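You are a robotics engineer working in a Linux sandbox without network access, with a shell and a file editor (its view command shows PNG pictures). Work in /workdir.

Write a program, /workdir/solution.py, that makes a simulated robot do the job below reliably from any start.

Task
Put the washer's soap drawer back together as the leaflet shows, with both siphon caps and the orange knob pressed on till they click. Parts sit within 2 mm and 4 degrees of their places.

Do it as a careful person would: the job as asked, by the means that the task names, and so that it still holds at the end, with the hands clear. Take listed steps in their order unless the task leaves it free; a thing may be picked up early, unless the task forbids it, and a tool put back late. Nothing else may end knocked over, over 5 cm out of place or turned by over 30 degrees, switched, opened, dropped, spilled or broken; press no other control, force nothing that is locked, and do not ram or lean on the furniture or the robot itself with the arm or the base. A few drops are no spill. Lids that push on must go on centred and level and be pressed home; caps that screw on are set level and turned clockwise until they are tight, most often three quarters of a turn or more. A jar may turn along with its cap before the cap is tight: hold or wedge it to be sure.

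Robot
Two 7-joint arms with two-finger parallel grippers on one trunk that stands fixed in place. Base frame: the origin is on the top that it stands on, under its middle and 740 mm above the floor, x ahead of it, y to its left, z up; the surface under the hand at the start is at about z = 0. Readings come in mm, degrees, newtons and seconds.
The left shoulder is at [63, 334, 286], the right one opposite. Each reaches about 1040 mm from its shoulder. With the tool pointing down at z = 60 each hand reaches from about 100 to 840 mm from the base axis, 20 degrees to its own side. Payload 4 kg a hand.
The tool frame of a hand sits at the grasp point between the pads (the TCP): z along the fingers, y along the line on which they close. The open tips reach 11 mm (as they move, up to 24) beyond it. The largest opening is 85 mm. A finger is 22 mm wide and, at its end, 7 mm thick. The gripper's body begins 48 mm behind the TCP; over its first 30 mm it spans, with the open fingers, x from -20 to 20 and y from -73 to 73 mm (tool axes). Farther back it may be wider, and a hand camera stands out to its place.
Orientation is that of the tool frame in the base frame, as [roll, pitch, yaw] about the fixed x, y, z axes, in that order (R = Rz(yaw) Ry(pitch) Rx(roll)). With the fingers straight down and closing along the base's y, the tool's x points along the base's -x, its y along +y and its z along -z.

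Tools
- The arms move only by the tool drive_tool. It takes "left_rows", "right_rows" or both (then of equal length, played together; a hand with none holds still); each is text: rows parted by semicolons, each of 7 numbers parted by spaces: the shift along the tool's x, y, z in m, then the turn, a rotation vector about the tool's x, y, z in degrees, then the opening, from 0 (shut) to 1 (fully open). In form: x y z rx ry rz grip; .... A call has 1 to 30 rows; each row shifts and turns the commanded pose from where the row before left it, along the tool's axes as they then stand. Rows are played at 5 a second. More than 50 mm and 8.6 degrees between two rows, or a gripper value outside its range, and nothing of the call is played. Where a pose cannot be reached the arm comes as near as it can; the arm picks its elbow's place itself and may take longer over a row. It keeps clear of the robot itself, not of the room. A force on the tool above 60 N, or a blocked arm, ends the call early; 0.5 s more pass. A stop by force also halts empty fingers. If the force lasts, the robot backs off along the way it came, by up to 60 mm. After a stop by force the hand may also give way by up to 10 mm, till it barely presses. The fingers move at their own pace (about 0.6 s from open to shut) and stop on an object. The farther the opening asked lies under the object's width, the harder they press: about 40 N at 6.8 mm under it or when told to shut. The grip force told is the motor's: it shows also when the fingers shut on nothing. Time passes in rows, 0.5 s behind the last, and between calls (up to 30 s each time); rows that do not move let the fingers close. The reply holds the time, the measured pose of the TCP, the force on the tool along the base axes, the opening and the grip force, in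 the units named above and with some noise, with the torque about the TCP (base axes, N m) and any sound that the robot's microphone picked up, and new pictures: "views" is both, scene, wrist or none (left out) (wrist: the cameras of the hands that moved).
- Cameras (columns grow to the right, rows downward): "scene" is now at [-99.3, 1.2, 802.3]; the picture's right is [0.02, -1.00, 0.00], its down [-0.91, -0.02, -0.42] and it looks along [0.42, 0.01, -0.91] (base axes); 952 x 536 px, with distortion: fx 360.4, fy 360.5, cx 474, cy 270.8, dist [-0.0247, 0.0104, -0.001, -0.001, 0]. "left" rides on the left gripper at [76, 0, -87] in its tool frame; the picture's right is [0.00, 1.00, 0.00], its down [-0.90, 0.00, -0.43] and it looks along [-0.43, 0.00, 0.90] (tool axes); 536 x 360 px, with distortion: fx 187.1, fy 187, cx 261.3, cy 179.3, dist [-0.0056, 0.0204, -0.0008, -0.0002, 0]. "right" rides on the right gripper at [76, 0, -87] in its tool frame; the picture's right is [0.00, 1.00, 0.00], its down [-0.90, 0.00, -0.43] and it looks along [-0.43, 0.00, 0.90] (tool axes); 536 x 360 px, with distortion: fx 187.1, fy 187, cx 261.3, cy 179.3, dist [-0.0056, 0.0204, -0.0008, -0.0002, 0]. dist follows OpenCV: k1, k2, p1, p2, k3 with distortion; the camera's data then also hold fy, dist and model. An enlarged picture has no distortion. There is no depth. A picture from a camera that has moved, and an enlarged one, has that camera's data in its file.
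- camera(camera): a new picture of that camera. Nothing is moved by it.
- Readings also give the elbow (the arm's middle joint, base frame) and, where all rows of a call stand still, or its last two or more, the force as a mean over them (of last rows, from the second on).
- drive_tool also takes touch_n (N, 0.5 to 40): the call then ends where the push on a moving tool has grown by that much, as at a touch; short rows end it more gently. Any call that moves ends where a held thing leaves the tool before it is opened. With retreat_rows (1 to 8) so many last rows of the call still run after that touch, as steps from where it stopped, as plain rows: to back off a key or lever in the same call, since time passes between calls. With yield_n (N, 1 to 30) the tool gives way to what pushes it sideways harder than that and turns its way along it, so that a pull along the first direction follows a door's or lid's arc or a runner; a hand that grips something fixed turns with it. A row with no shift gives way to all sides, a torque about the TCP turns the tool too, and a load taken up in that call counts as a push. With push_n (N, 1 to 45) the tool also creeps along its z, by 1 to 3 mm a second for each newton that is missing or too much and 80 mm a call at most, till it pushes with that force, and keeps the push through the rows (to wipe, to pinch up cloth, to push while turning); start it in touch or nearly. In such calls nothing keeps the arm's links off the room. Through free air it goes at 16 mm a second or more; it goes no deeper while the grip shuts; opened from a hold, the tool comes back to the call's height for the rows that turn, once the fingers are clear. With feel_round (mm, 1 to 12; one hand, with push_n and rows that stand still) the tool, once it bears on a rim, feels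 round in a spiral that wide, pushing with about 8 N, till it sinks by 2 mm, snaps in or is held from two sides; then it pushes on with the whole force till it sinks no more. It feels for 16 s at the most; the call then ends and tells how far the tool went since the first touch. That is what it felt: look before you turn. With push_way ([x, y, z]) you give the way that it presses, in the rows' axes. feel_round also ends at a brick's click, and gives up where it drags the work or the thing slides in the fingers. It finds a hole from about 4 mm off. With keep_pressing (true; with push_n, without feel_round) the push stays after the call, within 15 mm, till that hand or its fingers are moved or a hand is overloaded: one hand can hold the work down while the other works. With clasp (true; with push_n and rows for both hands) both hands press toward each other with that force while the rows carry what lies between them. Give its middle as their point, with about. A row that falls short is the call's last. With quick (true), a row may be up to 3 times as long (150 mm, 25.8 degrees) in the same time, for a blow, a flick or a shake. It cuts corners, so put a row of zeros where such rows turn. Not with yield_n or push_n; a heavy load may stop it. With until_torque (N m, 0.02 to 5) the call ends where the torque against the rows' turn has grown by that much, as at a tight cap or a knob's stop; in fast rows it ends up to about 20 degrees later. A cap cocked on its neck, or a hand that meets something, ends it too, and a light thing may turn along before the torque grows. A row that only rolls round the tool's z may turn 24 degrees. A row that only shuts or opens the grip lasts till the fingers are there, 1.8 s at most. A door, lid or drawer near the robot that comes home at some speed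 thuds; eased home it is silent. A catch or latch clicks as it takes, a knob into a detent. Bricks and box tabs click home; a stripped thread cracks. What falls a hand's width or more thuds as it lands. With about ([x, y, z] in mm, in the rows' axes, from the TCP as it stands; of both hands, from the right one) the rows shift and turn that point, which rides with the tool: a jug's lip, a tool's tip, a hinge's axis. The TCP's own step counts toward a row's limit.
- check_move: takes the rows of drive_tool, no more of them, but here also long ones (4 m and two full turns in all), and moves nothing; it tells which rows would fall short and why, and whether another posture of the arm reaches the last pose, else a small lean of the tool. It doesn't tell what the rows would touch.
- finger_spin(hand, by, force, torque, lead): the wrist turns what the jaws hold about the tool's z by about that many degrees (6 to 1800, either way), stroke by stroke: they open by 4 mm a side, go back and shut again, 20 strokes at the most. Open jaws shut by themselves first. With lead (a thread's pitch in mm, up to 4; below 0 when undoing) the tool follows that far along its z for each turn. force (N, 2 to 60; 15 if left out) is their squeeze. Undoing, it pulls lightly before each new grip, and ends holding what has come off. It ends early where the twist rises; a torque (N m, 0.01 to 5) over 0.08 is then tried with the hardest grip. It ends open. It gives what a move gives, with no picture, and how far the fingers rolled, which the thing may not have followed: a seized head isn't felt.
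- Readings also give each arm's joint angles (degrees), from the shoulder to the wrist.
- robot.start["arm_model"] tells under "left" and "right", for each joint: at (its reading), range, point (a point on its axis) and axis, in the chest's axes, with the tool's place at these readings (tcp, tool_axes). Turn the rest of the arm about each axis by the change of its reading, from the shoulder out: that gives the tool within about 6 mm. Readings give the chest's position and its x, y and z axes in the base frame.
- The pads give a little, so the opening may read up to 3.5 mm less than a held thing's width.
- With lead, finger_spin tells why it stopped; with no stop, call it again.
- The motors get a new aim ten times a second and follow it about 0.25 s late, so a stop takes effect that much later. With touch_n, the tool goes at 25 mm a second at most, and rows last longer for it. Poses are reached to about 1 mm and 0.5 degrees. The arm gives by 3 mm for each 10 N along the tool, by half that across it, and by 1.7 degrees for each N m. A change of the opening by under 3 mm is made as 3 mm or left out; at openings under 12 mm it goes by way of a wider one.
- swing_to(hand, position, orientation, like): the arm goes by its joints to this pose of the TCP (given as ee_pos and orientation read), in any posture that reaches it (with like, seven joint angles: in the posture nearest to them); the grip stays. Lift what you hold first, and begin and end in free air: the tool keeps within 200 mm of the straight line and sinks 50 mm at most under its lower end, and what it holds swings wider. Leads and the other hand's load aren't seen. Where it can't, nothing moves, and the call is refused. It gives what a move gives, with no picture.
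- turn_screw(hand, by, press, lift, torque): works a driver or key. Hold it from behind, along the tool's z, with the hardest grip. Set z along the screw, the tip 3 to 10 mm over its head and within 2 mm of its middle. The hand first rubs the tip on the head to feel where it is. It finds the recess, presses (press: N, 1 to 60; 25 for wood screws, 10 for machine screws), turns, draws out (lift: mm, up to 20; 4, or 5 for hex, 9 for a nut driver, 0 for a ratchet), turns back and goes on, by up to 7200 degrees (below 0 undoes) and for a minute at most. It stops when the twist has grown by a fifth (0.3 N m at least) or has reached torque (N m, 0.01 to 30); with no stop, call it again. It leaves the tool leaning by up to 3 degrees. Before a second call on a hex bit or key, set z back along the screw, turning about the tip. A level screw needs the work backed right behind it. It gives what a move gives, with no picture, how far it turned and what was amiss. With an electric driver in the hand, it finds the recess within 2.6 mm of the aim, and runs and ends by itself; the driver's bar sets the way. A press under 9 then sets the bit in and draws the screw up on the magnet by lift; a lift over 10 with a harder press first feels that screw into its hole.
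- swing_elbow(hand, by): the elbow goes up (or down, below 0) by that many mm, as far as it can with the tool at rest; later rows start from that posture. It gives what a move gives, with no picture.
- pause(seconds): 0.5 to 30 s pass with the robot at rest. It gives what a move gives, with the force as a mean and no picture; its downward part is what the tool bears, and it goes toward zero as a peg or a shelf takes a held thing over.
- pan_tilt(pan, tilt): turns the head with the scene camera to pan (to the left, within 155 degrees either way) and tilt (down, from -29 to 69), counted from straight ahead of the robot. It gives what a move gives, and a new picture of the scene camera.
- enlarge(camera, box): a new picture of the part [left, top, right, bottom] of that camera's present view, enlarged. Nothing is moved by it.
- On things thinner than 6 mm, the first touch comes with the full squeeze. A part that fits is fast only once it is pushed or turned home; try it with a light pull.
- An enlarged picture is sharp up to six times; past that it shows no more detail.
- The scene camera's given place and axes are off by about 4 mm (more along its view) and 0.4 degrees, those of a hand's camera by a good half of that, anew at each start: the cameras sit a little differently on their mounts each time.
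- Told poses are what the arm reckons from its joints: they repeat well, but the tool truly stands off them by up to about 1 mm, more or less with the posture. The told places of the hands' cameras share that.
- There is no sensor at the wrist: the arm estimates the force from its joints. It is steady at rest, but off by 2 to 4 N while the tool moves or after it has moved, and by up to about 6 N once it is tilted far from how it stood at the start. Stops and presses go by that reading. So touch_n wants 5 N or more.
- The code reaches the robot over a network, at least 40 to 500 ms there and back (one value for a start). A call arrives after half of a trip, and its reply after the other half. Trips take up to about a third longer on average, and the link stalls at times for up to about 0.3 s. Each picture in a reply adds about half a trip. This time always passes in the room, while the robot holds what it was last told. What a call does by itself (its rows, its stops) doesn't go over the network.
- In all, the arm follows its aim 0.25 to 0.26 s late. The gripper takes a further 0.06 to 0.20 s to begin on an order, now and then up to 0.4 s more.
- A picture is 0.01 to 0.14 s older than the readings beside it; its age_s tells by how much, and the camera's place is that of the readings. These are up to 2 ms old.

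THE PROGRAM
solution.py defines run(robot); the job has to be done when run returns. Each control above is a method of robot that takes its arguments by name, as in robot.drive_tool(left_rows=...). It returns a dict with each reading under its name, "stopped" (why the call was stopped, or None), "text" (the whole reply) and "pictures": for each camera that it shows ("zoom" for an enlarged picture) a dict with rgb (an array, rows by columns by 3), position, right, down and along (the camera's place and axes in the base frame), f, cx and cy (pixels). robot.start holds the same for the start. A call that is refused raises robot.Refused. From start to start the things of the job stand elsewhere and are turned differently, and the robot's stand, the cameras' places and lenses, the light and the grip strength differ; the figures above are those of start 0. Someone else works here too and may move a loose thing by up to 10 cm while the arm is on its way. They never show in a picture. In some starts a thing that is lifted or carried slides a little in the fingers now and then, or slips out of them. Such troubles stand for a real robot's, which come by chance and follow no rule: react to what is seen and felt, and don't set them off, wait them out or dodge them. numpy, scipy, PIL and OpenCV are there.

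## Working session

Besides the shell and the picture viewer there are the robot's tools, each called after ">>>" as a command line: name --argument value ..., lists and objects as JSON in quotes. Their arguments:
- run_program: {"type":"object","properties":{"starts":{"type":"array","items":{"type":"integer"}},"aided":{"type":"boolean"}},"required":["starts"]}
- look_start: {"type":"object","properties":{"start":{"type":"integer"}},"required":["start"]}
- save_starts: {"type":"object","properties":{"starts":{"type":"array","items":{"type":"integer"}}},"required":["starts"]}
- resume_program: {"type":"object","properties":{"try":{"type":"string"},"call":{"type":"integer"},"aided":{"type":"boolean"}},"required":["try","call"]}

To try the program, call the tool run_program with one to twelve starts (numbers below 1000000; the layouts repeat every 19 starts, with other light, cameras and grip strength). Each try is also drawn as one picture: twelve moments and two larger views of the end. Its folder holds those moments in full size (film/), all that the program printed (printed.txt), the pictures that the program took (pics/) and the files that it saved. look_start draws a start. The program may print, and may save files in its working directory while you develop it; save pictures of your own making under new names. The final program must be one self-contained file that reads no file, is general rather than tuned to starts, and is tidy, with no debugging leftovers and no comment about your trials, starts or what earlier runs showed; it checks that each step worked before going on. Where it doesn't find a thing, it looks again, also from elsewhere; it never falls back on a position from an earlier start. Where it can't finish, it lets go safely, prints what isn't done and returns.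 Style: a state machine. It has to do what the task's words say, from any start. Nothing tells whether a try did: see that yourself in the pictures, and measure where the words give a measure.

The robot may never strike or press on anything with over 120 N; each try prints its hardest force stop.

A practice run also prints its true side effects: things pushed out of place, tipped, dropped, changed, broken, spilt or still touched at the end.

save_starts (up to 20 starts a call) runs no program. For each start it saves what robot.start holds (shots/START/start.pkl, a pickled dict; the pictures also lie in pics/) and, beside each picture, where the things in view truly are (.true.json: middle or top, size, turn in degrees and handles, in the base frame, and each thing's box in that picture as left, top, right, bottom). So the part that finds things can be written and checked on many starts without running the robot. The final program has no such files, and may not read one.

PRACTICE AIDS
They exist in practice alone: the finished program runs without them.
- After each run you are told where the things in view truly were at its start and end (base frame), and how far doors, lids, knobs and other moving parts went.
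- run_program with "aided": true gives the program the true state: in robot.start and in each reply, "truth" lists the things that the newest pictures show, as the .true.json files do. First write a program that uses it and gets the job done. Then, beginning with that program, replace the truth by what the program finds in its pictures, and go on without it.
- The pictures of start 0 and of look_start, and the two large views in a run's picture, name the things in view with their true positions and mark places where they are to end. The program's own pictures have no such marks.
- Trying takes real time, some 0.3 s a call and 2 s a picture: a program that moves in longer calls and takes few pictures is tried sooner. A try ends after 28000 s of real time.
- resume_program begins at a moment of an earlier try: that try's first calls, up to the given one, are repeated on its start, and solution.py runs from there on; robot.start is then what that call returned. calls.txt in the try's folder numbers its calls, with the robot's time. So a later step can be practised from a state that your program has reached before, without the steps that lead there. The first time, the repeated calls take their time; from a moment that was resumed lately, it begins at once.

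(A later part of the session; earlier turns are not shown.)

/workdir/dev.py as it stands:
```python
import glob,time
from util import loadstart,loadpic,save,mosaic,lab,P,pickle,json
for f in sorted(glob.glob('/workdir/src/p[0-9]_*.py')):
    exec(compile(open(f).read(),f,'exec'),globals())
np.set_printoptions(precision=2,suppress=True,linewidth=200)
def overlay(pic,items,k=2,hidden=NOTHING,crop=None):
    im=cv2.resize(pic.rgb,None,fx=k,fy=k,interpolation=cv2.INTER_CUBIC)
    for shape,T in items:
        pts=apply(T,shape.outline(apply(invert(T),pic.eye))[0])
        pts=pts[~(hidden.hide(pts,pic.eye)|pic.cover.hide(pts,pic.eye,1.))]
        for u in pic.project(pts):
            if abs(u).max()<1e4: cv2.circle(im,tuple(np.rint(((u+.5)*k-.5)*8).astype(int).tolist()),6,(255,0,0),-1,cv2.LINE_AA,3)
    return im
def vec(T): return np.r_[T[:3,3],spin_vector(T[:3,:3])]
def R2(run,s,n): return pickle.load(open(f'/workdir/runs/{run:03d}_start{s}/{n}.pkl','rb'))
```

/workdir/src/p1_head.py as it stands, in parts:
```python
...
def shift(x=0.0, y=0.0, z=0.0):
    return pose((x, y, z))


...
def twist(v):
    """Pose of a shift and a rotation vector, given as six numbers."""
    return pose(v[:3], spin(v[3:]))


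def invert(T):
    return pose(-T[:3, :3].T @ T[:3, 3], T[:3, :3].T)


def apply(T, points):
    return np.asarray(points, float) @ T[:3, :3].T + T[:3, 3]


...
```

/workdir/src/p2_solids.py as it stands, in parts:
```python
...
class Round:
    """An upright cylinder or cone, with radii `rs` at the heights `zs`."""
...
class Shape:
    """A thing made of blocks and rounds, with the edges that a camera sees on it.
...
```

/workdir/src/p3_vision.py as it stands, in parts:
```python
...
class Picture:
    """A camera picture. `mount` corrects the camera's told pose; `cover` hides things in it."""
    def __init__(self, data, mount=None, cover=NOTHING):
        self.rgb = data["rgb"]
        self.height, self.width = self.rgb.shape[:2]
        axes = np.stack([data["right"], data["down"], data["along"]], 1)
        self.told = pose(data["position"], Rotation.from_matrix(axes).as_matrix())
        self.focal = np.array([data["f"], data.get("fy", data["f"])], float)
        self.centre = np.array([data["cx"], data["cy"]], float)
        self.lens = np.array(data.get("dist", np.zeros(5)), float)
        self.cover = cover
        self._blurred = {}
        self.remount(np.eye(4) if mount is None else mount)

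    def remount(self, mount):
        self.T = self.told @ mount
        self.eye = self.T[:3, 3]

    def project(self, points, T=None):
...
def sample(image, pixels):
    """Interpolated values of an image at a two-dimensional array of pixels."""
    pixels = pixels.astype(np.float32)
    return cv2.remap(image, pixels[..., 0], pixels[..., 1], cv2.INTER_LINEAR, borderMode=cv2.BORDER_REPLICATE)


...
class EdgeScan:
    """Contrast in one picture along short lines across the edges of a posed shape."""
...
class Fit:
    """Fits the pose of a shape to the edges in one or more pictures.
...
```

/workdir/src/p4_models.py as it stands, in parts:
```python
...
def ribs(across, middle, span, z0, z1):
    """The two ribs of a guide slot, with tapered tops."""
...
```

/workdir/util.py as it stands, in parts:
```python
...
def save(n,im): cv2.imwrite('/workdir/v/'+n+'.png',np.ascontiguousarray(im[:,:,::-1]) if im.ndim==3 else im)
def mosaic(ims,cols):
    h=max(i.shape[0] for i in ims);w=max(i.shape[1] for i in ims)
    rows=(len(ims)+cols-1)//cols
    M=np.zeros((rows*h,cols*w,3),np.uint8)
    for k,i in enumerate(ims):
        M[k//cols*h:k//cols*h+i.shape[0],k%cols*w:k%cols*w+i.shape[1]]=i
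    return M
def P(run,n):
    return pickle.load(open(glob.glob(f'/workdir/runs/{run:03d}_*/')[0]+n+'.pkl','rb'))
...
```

View /workdir/v/a.png

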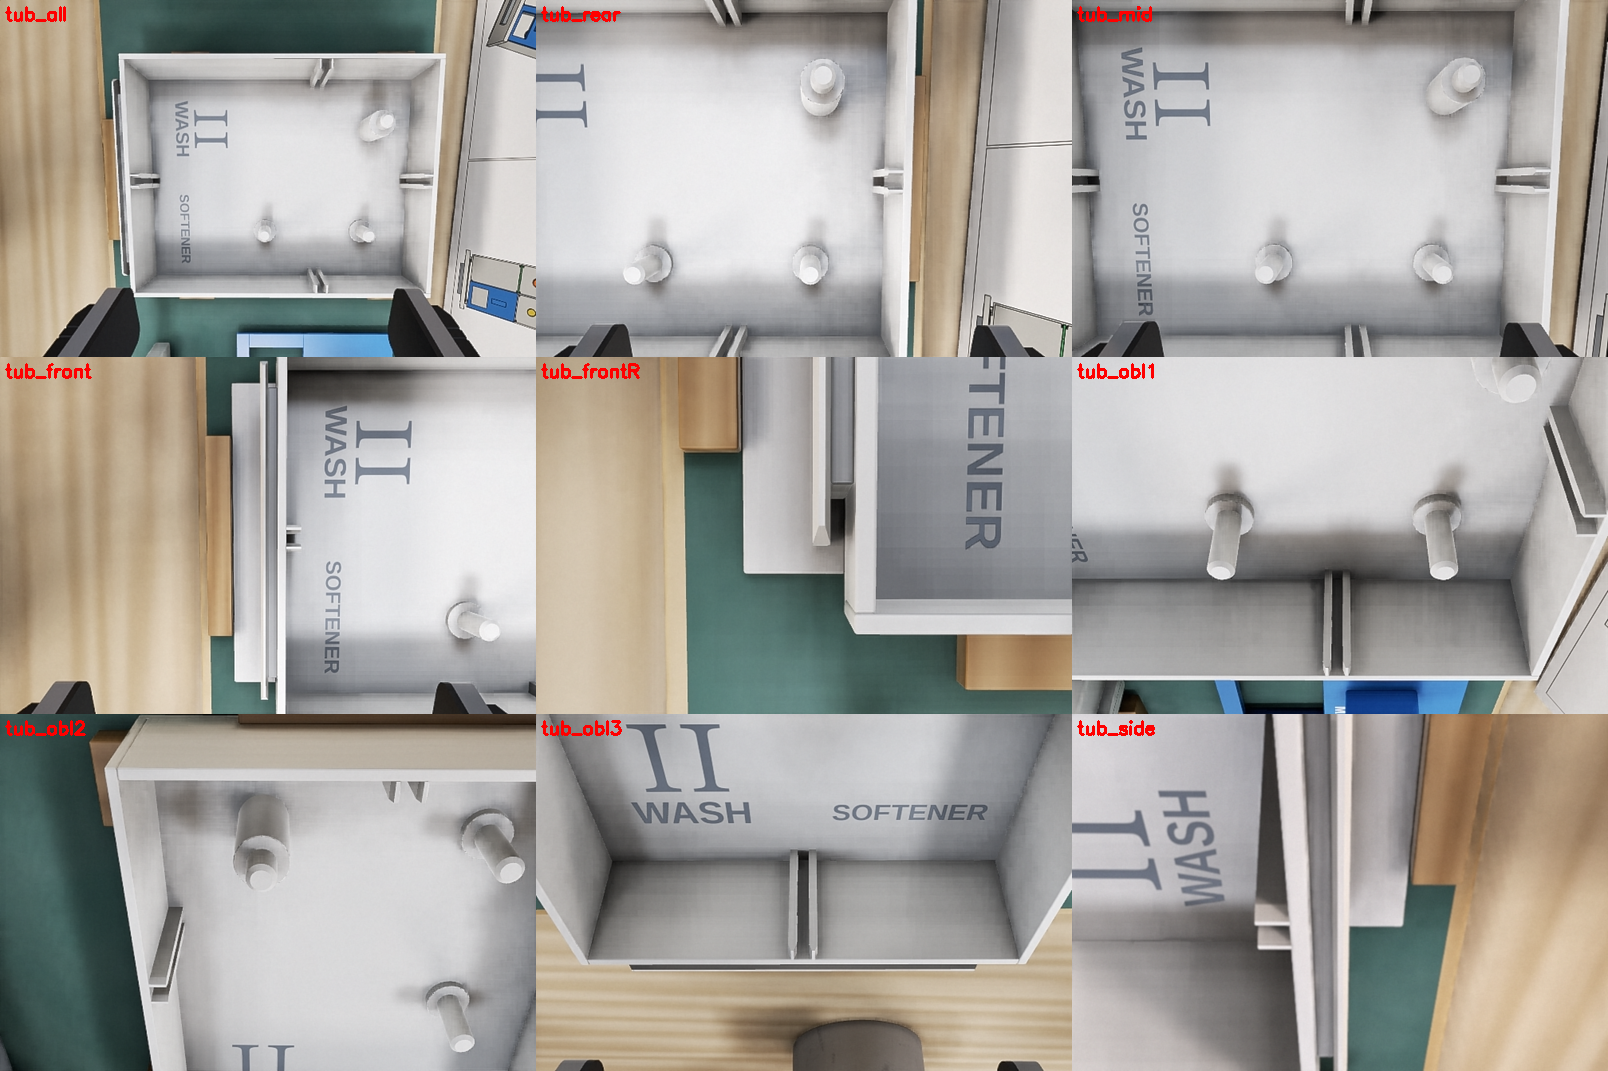

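View /workdir/v/b.png

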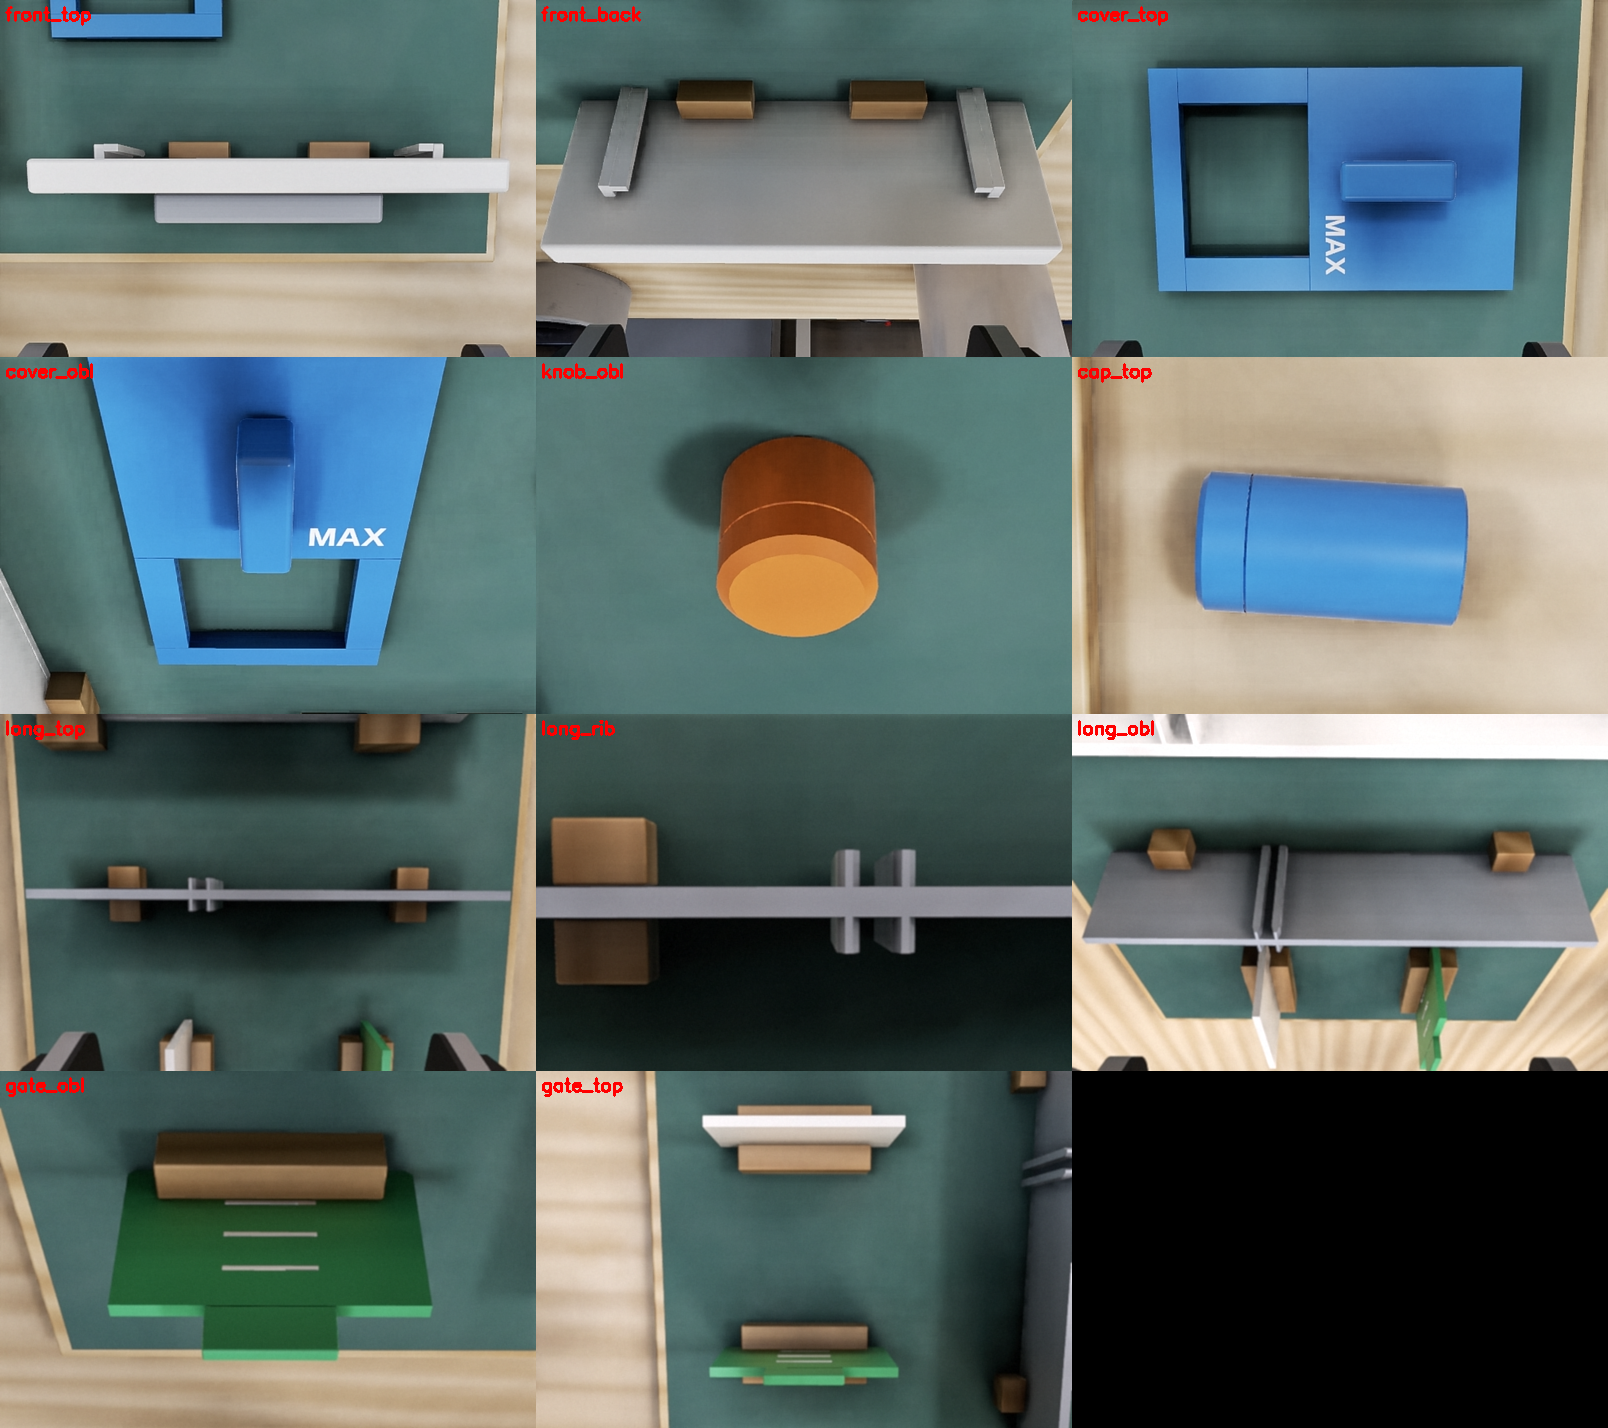

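View /workdir/v/c.png

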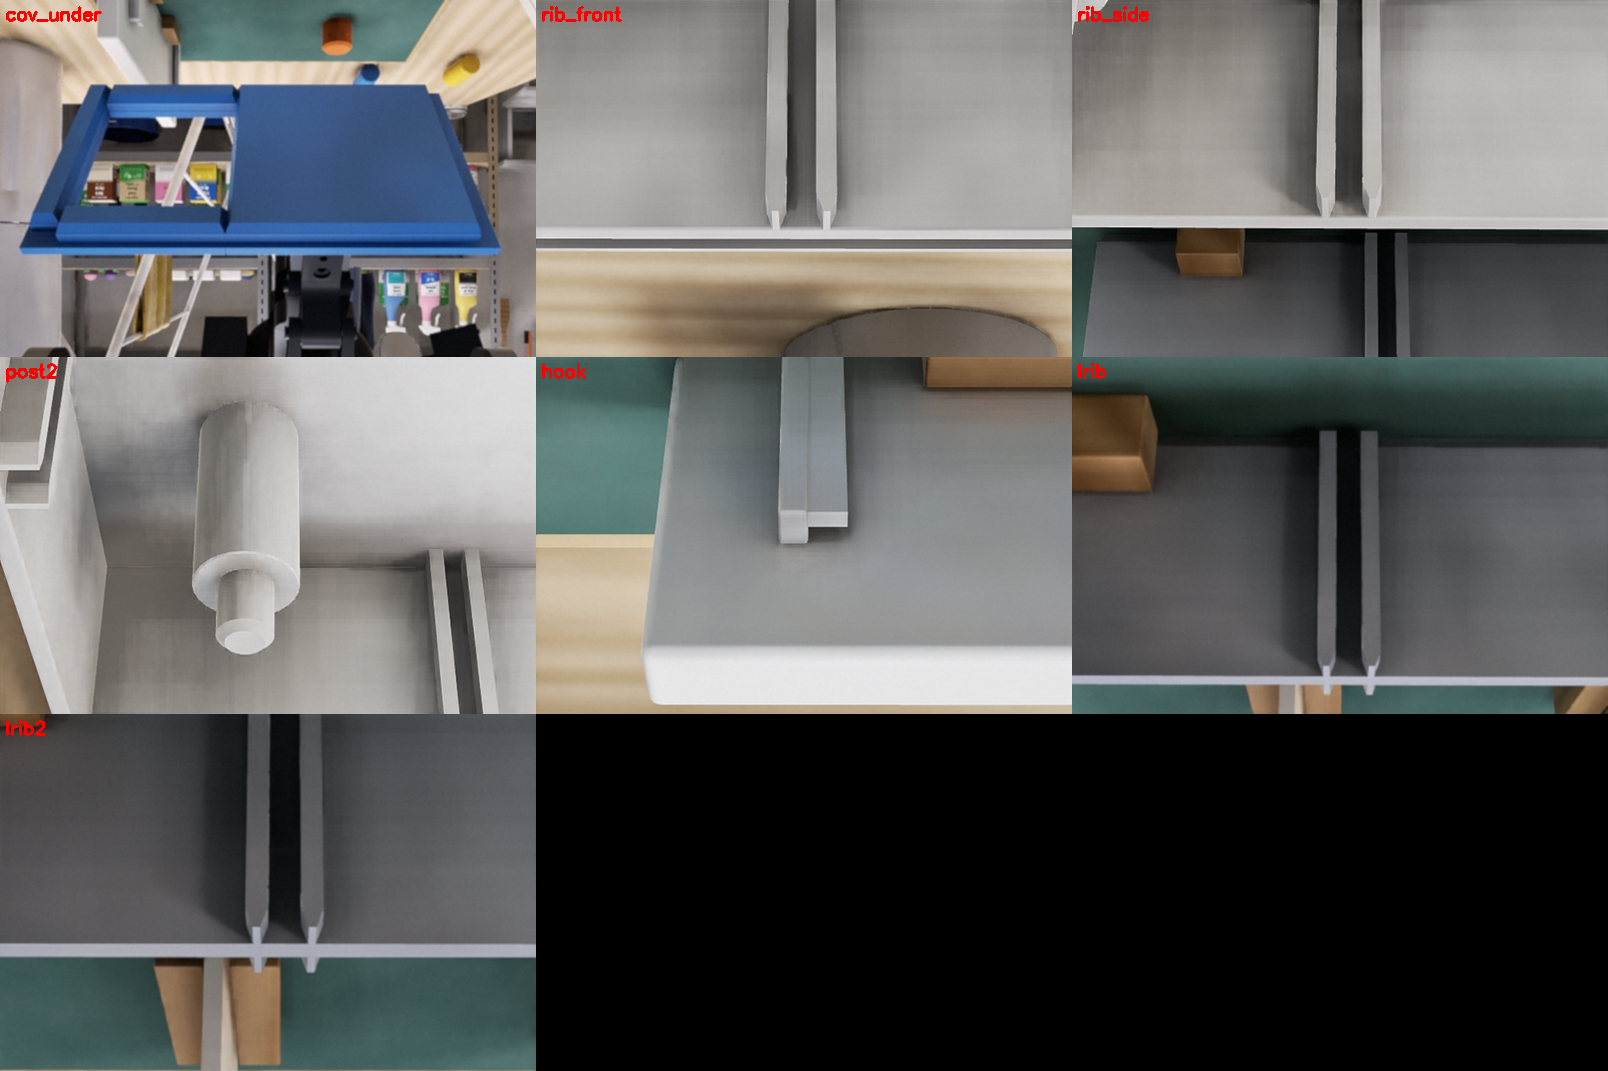

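```bash
cd /workdir; cat src/e3.py | head -70; cat > m1.py <<'EOF'
from dev import *
def whichcam(d):
    return d
# pixel-centre convention check: 1x vs zoom
for s in (0,3,5):
    a=Picture(R2(7,s,'s'));b=Picture(R2(7,s,'s_l'))
    print(a.centre,a.focal,b.centre,b.focal, np.abs(a.told-b.told).max())
    H,W=b.rgb.shape[:2]
    u,v=np.meshgrid(np.arange(W),np.arange(H))
    xy=(np.stack([u,v],-1)-b.centre)/b.focal
    pts=b.eye+np.concatenate([xy,np.ones((H,W,1))],-1)@b.T[:3,:3].T*800
    w=sample(a.rgb.astype(np.float32),a.project(pts))
    g1=cv2.GaussianBlur(w.mean(2),(0,0),2);g2=cv2.GaussianBlur(b.rgb.astype(np.float32).mean(2),(0,0),2.5)
    M=np.eye(2,3,dtype=np.float32)
    cc,M=cv2.findTransformECC(g1,g2,M,cv2.MOTION_TRANSLATION,(3,100,1e-6),None,1)
    print('shift in zoom px',M[:,2],'zoom',b.focal[0]/a.focal[0],cc)
EOF
python3 m1.py
```

```text
def run(robot):
    L=Hand(robot,'left');R=Hand(robot,'right')
    L.swing(pose([400,450,330],down(0)));L.show()
    R.swing(pose([400,-200,330],down(0)));R.show()
    top=lambda yaw,t=0:down(yaw)@rot('y',17.5+t)
    T=pose([330,-50,200],down(0))
    def err(tag):
        print(tag,R.last['time_s'],R.T[:3,3]-T[:3,3],Rot.from_matrix(R.T[:3,:3]@T[:3,:3].T).as_rotvec(degrees=True),R.F)
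    R.move(T);err('first')
    for i in range(2):
        R.take(robot.pause(seconds=0.5));err('pause')
    for i in range(5):
        R.move(T);err('again')
    for i in range(6):
        R.play([np.r_[0.0003,0,0,0,0,0,1]]);err('x+.3')
    for i in range(6):
        R.play([np.r_[0,0.0003,0,0,0,0,1]]);err('y+.3')
    for i in range(6):
        R.play([np.r_[0,0,0,0,0,0.15,1]]);err('rz+.15')
    for i in range(4):
        R.move(T);err('again')
    for i in range(4):
        R.play([np.r_[0,0,0.002,0,0,0,1]]*5);err('z 10')
    R.move(T)
    # gripper seen by the other hand
    for yaw,nm in((90,'face'),(0,'side')):
        R.move(pose([330,-80,200],down(yaw)))
        if yaw==90:
            L.move(lookpose([330,-80,260],300,top(90,-65)));L.show()
        for w in (85,40,20,0):
            R.setgrip(w);R.show()
            p=zoom(robot,'left',camnow(robot,L),[330,-80,250],140)
            p['T']=R.T;p['w']=R.w;keep(f'g_{nm}{w}',p)
            if yaw==0:
                p=robot.camera(camera='right')['pictures']['right'];p['T']=R.T;p['w']=R.w;keep(f'own{w}',p)
    L.move(pose([400,380,330],down(0)))
    for w in (0,20,50):
        R.setgrip(w)
        R.move(pose([420,-260,45],down(0)))if w==0 else None
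        r=R.move(pose([420,-260,20],down(0)),step=2,touch_n=5);R.show('touch%d'%w)
        if w==0:print(r['text'])
        R.move(pose([420,-260,45],down(0)))
    R.setgrip(35)
    R.move(pose([383,-135,120],down(0)),pose([383,-135,45],down(0)))
    R.setgrip(0);R.show('cover')
    print(R.last['text'])
    R.move(pose([383,-135,150],down(0)))
    R.move(pose([340,0,200],down(0)@rot('x',50)));R.show()
    L.move(lookpose([320,10,185],200,top(90,-80)));L.show()
    p=zoom(robot,'left',camnow(robot,L),[320,10,185],100);p['T']=R.T;keep('cov_under',p)
    L.move(pose([400,380,330],down(0)))
    R.move(pose([383,-135,150],down(0)),pose([383,-135,47],down(0)));R.setgrip(35)
    R.move(pose([383,-135,200],down(0)));R.setgrip(85)
    shot(robot,R,'cap_end',[518,-350,10],190,top(-90,-45),30) if 0 else None
    shot(robot,R,'rib_rear',[435,40,58],190,top(180,-50),25) if 0 else None
    shot(robot,R,'rib_front',[225,40,58],175,top(0,-60),25)
    shot(robot,R,'rib_side',[362,120,58],190,top(-90,-55),25)
    shot(robot,R,'post',[400,0,35],200,top(90,-50),35)
    shot(robot,R,'post2',[400,80,40],200,top(-90,-50),35)
    shot(robot,R,'hook',[232,-128,60],175,top(0,-45),30)
    R.move(pose([400,-200,330],down(0)))
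    shot(robot,L,'lrib',[352,210,35],175,top(-90,-60),50)
    shot(robot,L,'lrib2',[352,210,55],165,top(-90,-60),20)
    shot(robot,L,'cap_end',[424,-377,10],200,top(-90,-50),30) if 0 else None
[474.  270.8] [360.4 360.5] [935.  277.4] [1528.6 1528.6] 7.795245513808613e-05
shift in zoom px [1.01 1.56] zoom 4.241398446170921 0.9872567705534628
[474.  270.8] [343.8 343.9] [847.  199.1] [1490.6 1490.6] 7.7958941135714e-05
shift in zoom px [1.2  1.52] zoom 4.33566026759744 0.9855838896138504
[474.  270.8] [414.5 414.6] [931.  279.7] [1523. 1523.] 0.10000000000000853
shift in zoom px [1.37 1.27] zoom 3.674306393244873 0.9875373596942727
```

```bash
cd /workdir; python3 - <<'EOF'
import re
s=open('src/p3_vision.py').read()
s=s.replace('self.centre = np.array([data["cx"], data["cy"]], float)','self.centre = np.array([data["cx"], data["cy"]], float) - 0.5')
s+='''

def calibrate(shape, T, pictures, mount_spread):
    """Finds how a camera sits on its mount from its pictures of a thing that stands level.

    Returns the mount's correction, the thing's pose and the weakest picture's support.
    """
    spread = np.r_[mount_spread, 10, 10, 0.3, 0.03, 0.03, 2]
    state = np.zeros(12)

    def misses(state):
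        mount, placed = twist(state[:6]), T @ twist(state[6:])
        parts = [np.sqrt(weight) * np.sum((p.project(apply(placed, local), p.told @ mount) - found) * across, 1)
                 for fit in fits for p, local, found, across, weight in fit.matches]
        return np.concatenate(parts + [state / spread])

    for reach, slack in ((10, (6, 6, 6, 0.7, 0.7, 1.5)), (3, (1, 1, 1, 0.2, 0.2, 0.3)), (1, (0.3,) * 3 + (0.1,) * 3)):
        fits = [Fit(shape, T @ twist(state[6:]), [p], slack, reach) for p in pictures]
        state = least_squares(misses, state, loss="soft_l1").x
        for picture in pictures:
            picture.remount(twist(state[:6]))
    return twist(state[:6]), T @ twist(state[6:]), min(fit.support for fit in fits)
'''
open('src/p3_vision.py','w').write(s)
EOF
cat > m2.py <<'EOF'
from dev import *
def truth(s,name):
    return [t for t in json.load(open(f'shots/{s}/pics/000_scene.true.json'))['things'] if t['name']==name][0]
for s in (0,3,5,7,8,9,10,12,13,14,17,18):
    c=np.array(truth(s,'green work board')['centre']);T0=shift(c[0]+10,c[1],0)
    for h in('left','right'):
        t=time.time()
        ps=[Picture(R2(7,s,h+str(i))) for i in range(3)]
        M,T,sup=calibrate(TUB,T0@shift(2,-2),ps,(2.5,2.5,3,.3,.3,.3))
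        per=[vec(invert(T)@Fit(TUB,T,[p],(1,1,1,.01,.01,.2),1).T)[[0,1,2,5]] for p in ps]
        print(s,h,vec(M),vec(invert(T0)@T)[[0,1,2,5]],'%.2f'%sup,'%.1fs'%(time.time()-t),np.abs(per).max(0))
EOF
python3 m2.py
```

```text
0 left [ 3.23 -0.99  3.49 -0.06 -0.62  1.07] [ 1.06 -0.46 -0.73 -1.49] 0.75 1.4s [0.17 0.22 0.21 0.08]
0 right [ 0.06  0.56 -0.75  0.17 -0.08 -0.08] [-0.95 -0.56  1.21  0.05] 0.77 1.4s [0.03 0.05 0.15 0.02]
3 left [-4.04 -0.21 -0.47  0.47  0.8  -2.19] [-0.37 -0.08  1.75  2.35] 0.70 1.5s [0.12 0.39 1.47 0.18]
3 right [-3.36 -0.04 -3.78  0.08  0.    0.08] [0.32 0.17 0.23 0.22] 0.72 1.3s [0.05 0.04 0.18 0.02]
5 left [ 2.44  0.88 -3.32  0.38  0.14  0.05] [-0.81  0.64 -0.35  0.05] 0.73 1.4s [0.09 0.09 0.23 0.07]
5 right [-1.02 -1.39 -1.59  0.05  0.67 -0.74] [ 0.54 -1.05  0.18  0.88] 0.75 1.2s [0.14 0.12 0.25 0.04]
7 left [-1.54  1.63 -2.17  0.53  0.63 -1.88] [ 0.4  -0.13  1.24  1.87] 0.69 1.4s [0.05 0.25 1.13 0.17]
7 right [-1.48 -0.07  3.42  0.01  0.02 -0.52] [-1.12 -1.82 -0.62  0.22] 0.76 1.5s [0.11 0.05 0.15 0.03]
8 left [ 1.8  -0.56 -2.8   0.08 -0.46  0.33] [ 1.26  0.35 -0.82 -0.35] 0.74 1.4s [0.12 0.11 0.14 0.04]
8 right [-0.54  0.9  -1.21  0.06  0.47 -0.02] [-0.74 -0.48  1.17  0.13] 0.77 1.6s [0.02 0.03 0.07 0.03]
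9 left [-0.61 -1.34  0.63  0.19  0.02 -0.06] [-1.18  0.67  0.12  0.08] 0.74 1.3s [0.09 0.12 0.2  0.05]
9 right [-1.76  0.37 -3.16  0.18  0.2   0.05] [ 0.89  0.91  1.69 -0.  ] 0.76 1.3s [0.03 0.16 0.32 0.03]
10 left [-0.76 -2.42  0.69  0.18 -0.17  0.13] [ 0.55 -0.43 -0.67 -0.2 ] 0.76 1.3s [0.05 0.06 0.27 0.03]
10 right [-0.65 -0.3  -1.17  0.04  0.28  0.1 ] [-0.05  0.41  0.57 -0.01] 0.73 1.3s [0.06 0.07 0.38 0.02]
12 left [ 2.72 -1.21  2.59  0.06 -0.24  0.33] [ 0.18  0.26 -0.71 -0.2 ] 0.71 1.6s [0.13 0.08 0.17 0.03]
12 right [ 0.92 -1.58  5.85  0.12  0.3  -0.04] [-0.58  0.56  0.92  0.26] 0.76 1.3s [0.05 0.04 0.3  0.03]
13 left [ 2.74  0.66  0.57  0.04 -0.36  0.24] [ 0.17 -1.02  0.3  -0.44] 0.69 1.4s [0.1  0.16 0.18 0.01]
13 right [-2.11  1.84 -3.05 -0.03  0.1  -0.3 ] [ 0.02 -0.55  0.11  0.07] 0.74 1.3s [0.02 0.05 0.07 0.05]
14 left [ 1.3   1.8  -3.62  0.11 -0.15  0.04] [-1.43 -0.71 -1.41 -0.32] 0.73 1.4s [0.1  0.04 0.14 0.05]
14 right [-1.66 -0.24 -8.18 -0.1   0.15 -0.08] [-0.54  0.78 -0.13  0.47] 0.75 1.5s [0.04 0.06 0.22 0.03]
17 left [ 0.74 -0.95  0.6   0.15 -0.1   0.28] [ 0.29  1.06 -0.04 -0.38] 0.70 1.4s [0.05 0.02 0.25 0.02]
17 right [-0.52  2.   -4.75 -0.15 -0.   -0.06] [ 0.4  -0.12  1.95  0.02] 0.74 1.2s [0.03 0.16 0.33 0.04]
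18 left [ 0.51 -0.75 -4.12  0.12 -0.15  0.08] [ 0.19 -1.35 -0.14 -0.15] 0.76 1.4s [0.02 0.04 0.2  0.03]
18 right [-0.66  1.44 -4.21 -0.08  0.34  0.07] [-0.41  0.35  3.18 -0.14] 0.75 1.3s [0.1  0.08 0.23 0.04]
```

```bash
cd /workdir; cat > m3.py <<'EOF'
from dev import *
import sys
def score(shape,views,hidden=NOTHING):
    tot=0
    for p,T in views:
        s=EdgeScan(p,shape,T,1.0,hidden)
        if len(s.points):
            c=s.contrast[:,20];tot+=(c/(c+20)-0.12).sum()
    return tot
def tune(build,par,views,keys,rng=2.0,spread=(1,1,1,.3,.3,.3),rounds=2,hidden=NOTHING,refit=None):
    for r in range(rounds):
        sh=(refit or build)(par)
        fits=[Fit(sh,T,[p],spread,3 if r==0 else 1) for p,T in views]
        print('support',[round(f.support,2) for f in fits])
        views[:]=[(p,f.T) for (p,_),f in zip(views,fits)]
        for k in keys:
            vs=par[k]+np.arange(-rng,rng+.01,rng/10)
            sc=[]
            for v in vs:
                try: sc.append(score(build({**par,k:v}),views,hidden))
                except Exception as e: sc.append(-1e9)
            sc=np.array(sc);par[k]=round(float(vs[sc.argmax()]),2)
            if r==rounds-1:print(k,par[k],'gain %.0f'%(sc.max()-np.median(sc)),end='; ')
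        rng/=2
    print()
if __name__=='__main__':
    T0=shift(330,40,0)
    names=[(5,n) for n in['tub_all','tub_rear','tub_mid','tub_front','tub_frontR','tub_obl1','tub_obl2','tub_obl3']]+[(6,n) for n in['post','post2','rib_front','rib_side']]
    ps=[Picture(P(*n)) for n in names]
    POSTS['blue cap']=(-12,-42)
    M,T,sup=calibrate(TUB,T0,[ps[i] for i in(0,1,2,3,5,6,7)],(2.5,2.5,3,.3,.3,.3));print(vec(M),vec(T),sup)
    for p in ps:p.remount(M)
    fits=[Fit(TUB,T,[p],(1,1,1,.2,.2,.2),3) for p in ps]
    for n,f in zip(names,fits):print(n,vec(f.T),round(f.support,2))
    pickle.dump((M,{n:f.T for n,f in zip(names,fits)}),open('v/tubviews.pkl','wb'))
    save('a',mosaic([overlay(p,[(TUB,f.T)],1) for p,f in zip(ps,fits)],3))
EOF
python3 m3.py
```

```text
[ 1.52 -0.04 -0.74  0.2  -0.19 -0.17] [328.76  39.09   1.29  -0.03   0.07   0.06] 0.45611000061035156
(5, 'tub_all') [328.87  39.11   1.3   -0.08  -0.05   0.07] 0.79
(5, 'tub_rear') [328.49  39.42   1.38   0.05   0.04   0.13] 0.64
(5, 'tub_mid') [326.99  38.81   2.06  -0.15   0.04   0.09] 0.68
(5, 'tub_front') [329.21  39.19   1.52  -0.07  -0.02   0.19] 0.82
(5, 'tub_frontR') [328.87  39.16   1.1   -0.11   0.04   0.09] 0.76
(5, 'tub_obl1') [330.16  36.39  -0.36  -0.01   0.14   0.11] 0.59
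(5, 'tub_obl2') [328.91  38.93   1.69  -0.16   0.05   0.11] 0.61
(5, 'tub_obl3') [328.5   39.32   1.09   0.02   0.09   0.15] 0.84
(6, 'post') [329.33  38.86   1.06  -0.02   0.14   0.23] 0.73
(6, 'post2') [326.68  40.27   2.13   0.08   0.16   0.14] 0.6
(6, 'rib_front') [327.94  39.29   2.43   0.01   0.15   0.06] 0.99
(6, 'rib_side') [326.94  39.55   1.27  -0.04   0.13   0.13] 0.92
```

View /workdir/v/a.png

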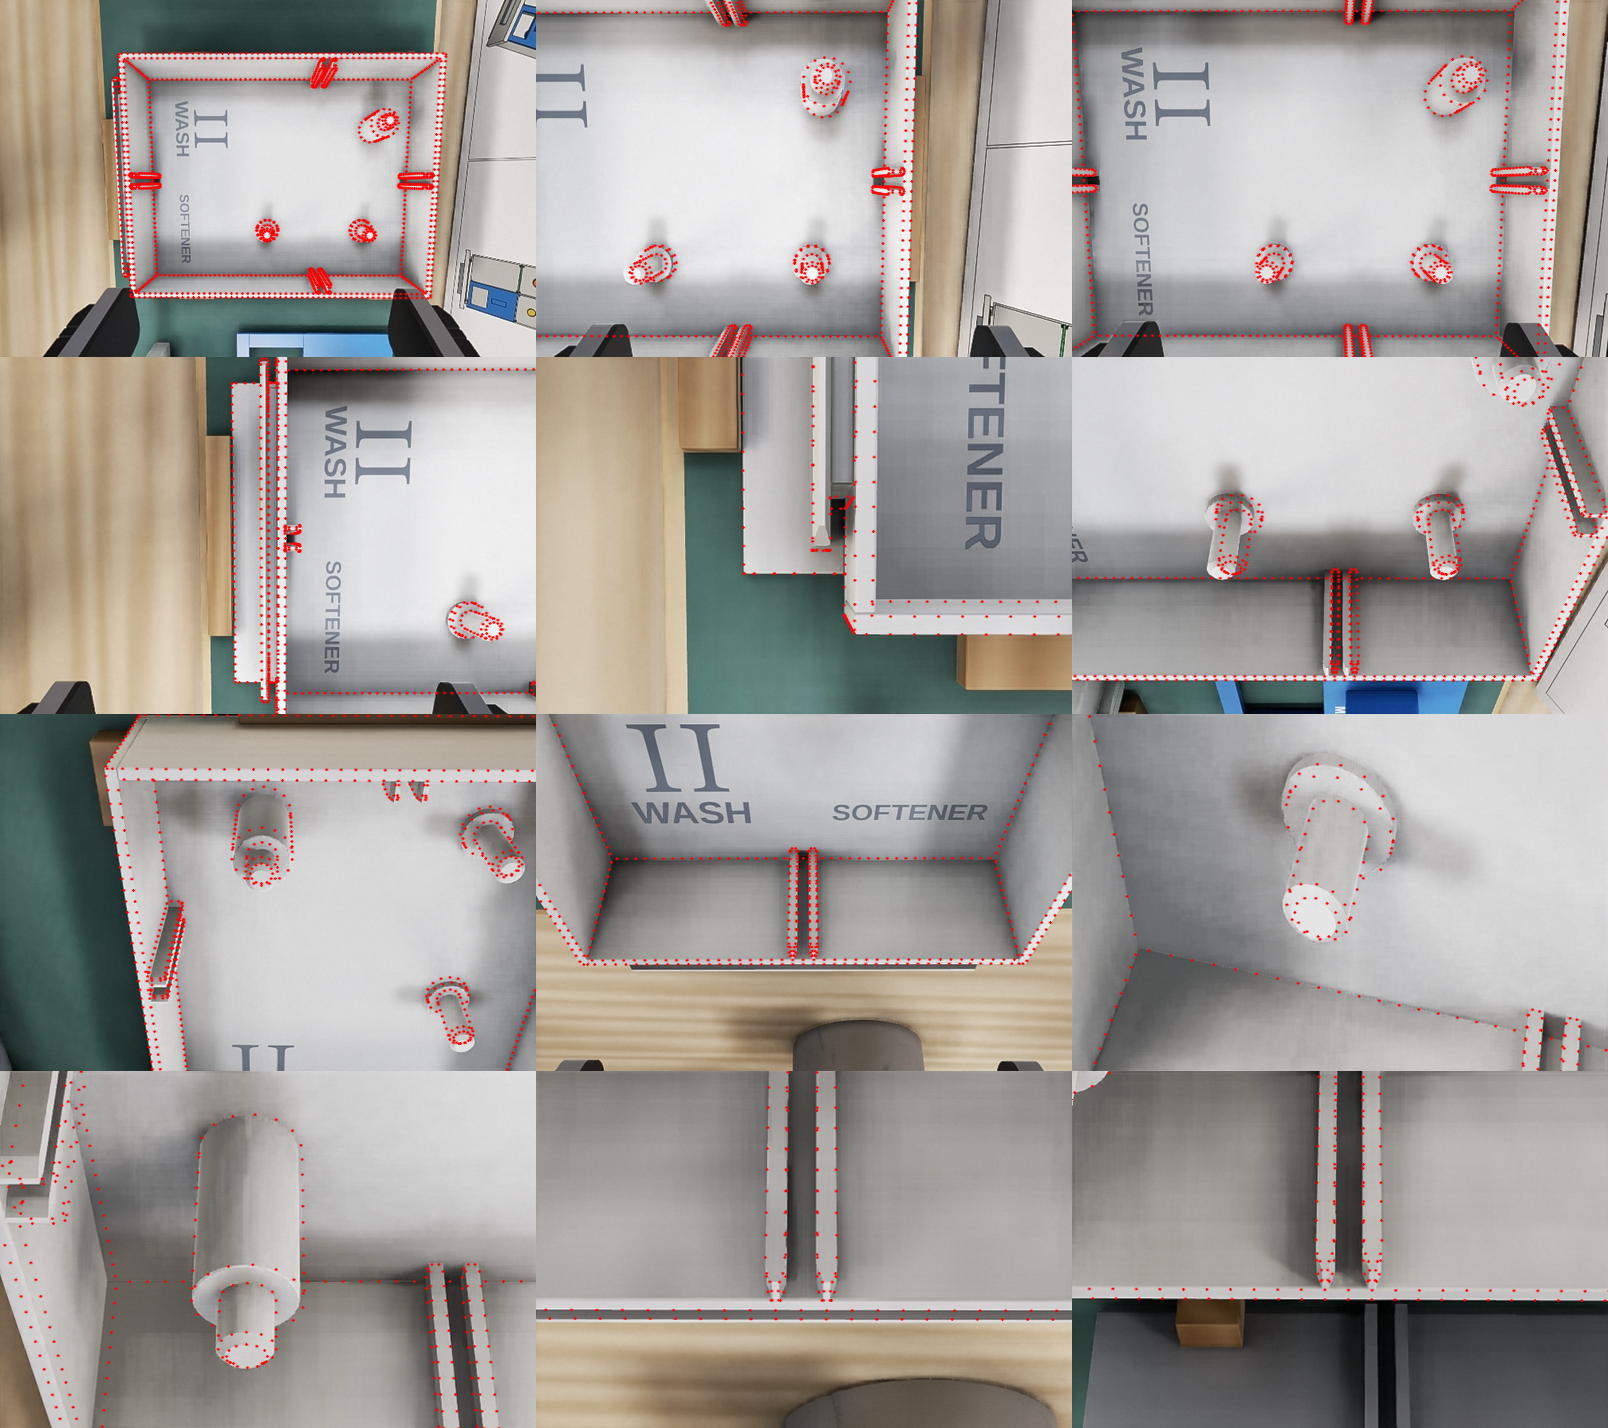

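```bash
cd /workdir; cat > m4.py <<'EOF'
from m3 import *
M,Ts=pickle.load(open('v/tubviews.pkl','rb'))
T=Ts[(5,'tub_all')]
views=[(Picture(P(*n),M),T) for n in Ts if n[1] not in('rib_front','rib_side')]
par=dict(yx=70,yy=-42,bx=-12,by=-42,kx=74,ky=42,r=5,br=9,bz=16,top=42,kr=10,kz=48,ktop=60,kpr=5,ch=1.5,cr=3.5,floor=12)
def posts(p):
    def post(c,br,bz,top,r): return [Round(c,(br,br),(p['floor'],bz)),Round(c,(r,r),(bz,top-p['ch'])),Round(c,(r,p['cr']),(top-p['ch'],top))]
    return post((p['yx'],p['yy']),p['br'],p['bz'],p['top'],p['r'])+post((p['bx'],p['by']),p['br'],p['bz'],p['top'],p['r'])+post((p['kx'],p['ky']),p['kr'],p['kz'],p['ktop'],p['kpr'])
rb=ribs("y", 0, (101, 107), TUB_FLOOR, 63) + ribs("y", 0, (-107, -101), TUB_FLOOR, 63)+ ribs("x", SLOT_X, (76, 82), TUB_FLOOR, 63) + ribs("x", SLOT_X, (-82, -76), TUB_FLOOR, 63)
full=lambda p:Shape(WALLS+rb+posts(p),spacing=3)
tune(lambda p:Shape(posts(p),spacing=1.5),par,views,list(par),rng=2,spread=(.3,.3,.3,.03,.03,.03),rounds=3,refit=full)
print(par)
for (p,T),n in zip(views,Ts):print(n,vec(T))
save('a',mosaic([overlay(p,[(full(par),T)],1) for p,T in views[1:]],3))
EOF
time python3 m4.py
```

```text
support [0.81, 0.69, 0.68, 0.88, 0.73, 0.57, 0.7, 0.84, 0.68, 0.56]
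support [0.82, 0.78, 0.73, 0.88, 0.74, 0.66, 0.78, 0.83, 0.86, 0.59]
support [0.82, 0.79, 0.74, 0.88, 0.74, 0.69, 0.79, 0.83, 0.86, 0.62]
yx 69.15 gain 26; yy -42.05 gain 34; bx -12.05 gain 16; by -42.2 gain 13; kx 74.15 gain 39; ky 42.0 gain 19; r 5.05 gain 51; br 9.4 gain 31; bz 16.5 gain 7; top 43.8 gain 9; kr 9.55 gain 32; kz 48.1 gain 5; ktop 59.1 gain 3; kpr 5.05 gain 19; ch 0.25 gain 14; cr 5.05 gain 39; floor 12.6 gain 1; 
{'yx': 69.15, 'yy': -42.05, 'bx': -12.05, 'by': -42.2, 'kx': 74.15, 'ky': 42.0, 'r': 5.05, 'br': 9.4, 'bz': 16.5, 'top': 43.8, 'kr': 9.55, 'kz': 48.1, 'ktop': 59.1, 'kpr': 5.05, 'ch': 0.25, 'cr': 5.05, 'floor': 12.6}
(5, 'tub_all') [328.9   39.13   1.29  -0.08  -0.05   0.06]
(5, 'tub_rear') [328.58  39.49   1.22  -0.06  -0.04   0.09]
(5, 'tub_mid') [328.7   38.9    1.63  -0.08  -0.04   0.06]
(5, 'tub_front') [329.21  39.23   1.34  -0.08  -0.05   0.15]
(5, 'tub_frontR') [328.93  39.16   1.26  -0.09  -0.03   0.07]
(5, 'tub_obl1') [329.08  38.58   0.97  -0.07  -0.01   0.1 ]
(5, 'tub_obl2') [328.9   39.01   1.56  -0.11  -0.03   0.09]
(5, 'tub_obl3') [328.6   39.11   1.3   -0.06  -0.05   0.09]
(6, 'post') [328.66  39.15   0.96  -0.07  -0.04   0.07]
(6, 'post2') [328.9   39.94   1.93  -0.08  -0.04   0.1 ]/workdir/src/p2_solids.py:161: RuntimeWarning: divide by zero encountered in scalar divide
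  cosine = (r0 + (r1 - r0) * (to_eye[2] - z0) / (z1 - z0)) / max(np.hypot(*to_eye[:2]), 1e-6)
/workdir/src/p2_solids.py:161: RuntimeWarning: invalid value encountered in scalar divide
  cosine = (r0 + (r1 - r0) * (to_eye[2] - z0) / (z1 - z0)) / max(np.hypot(*to_eye[:2]), 1e-6)

real	0m30.179s
user	0m32.867s
sys	0m0.697s
```

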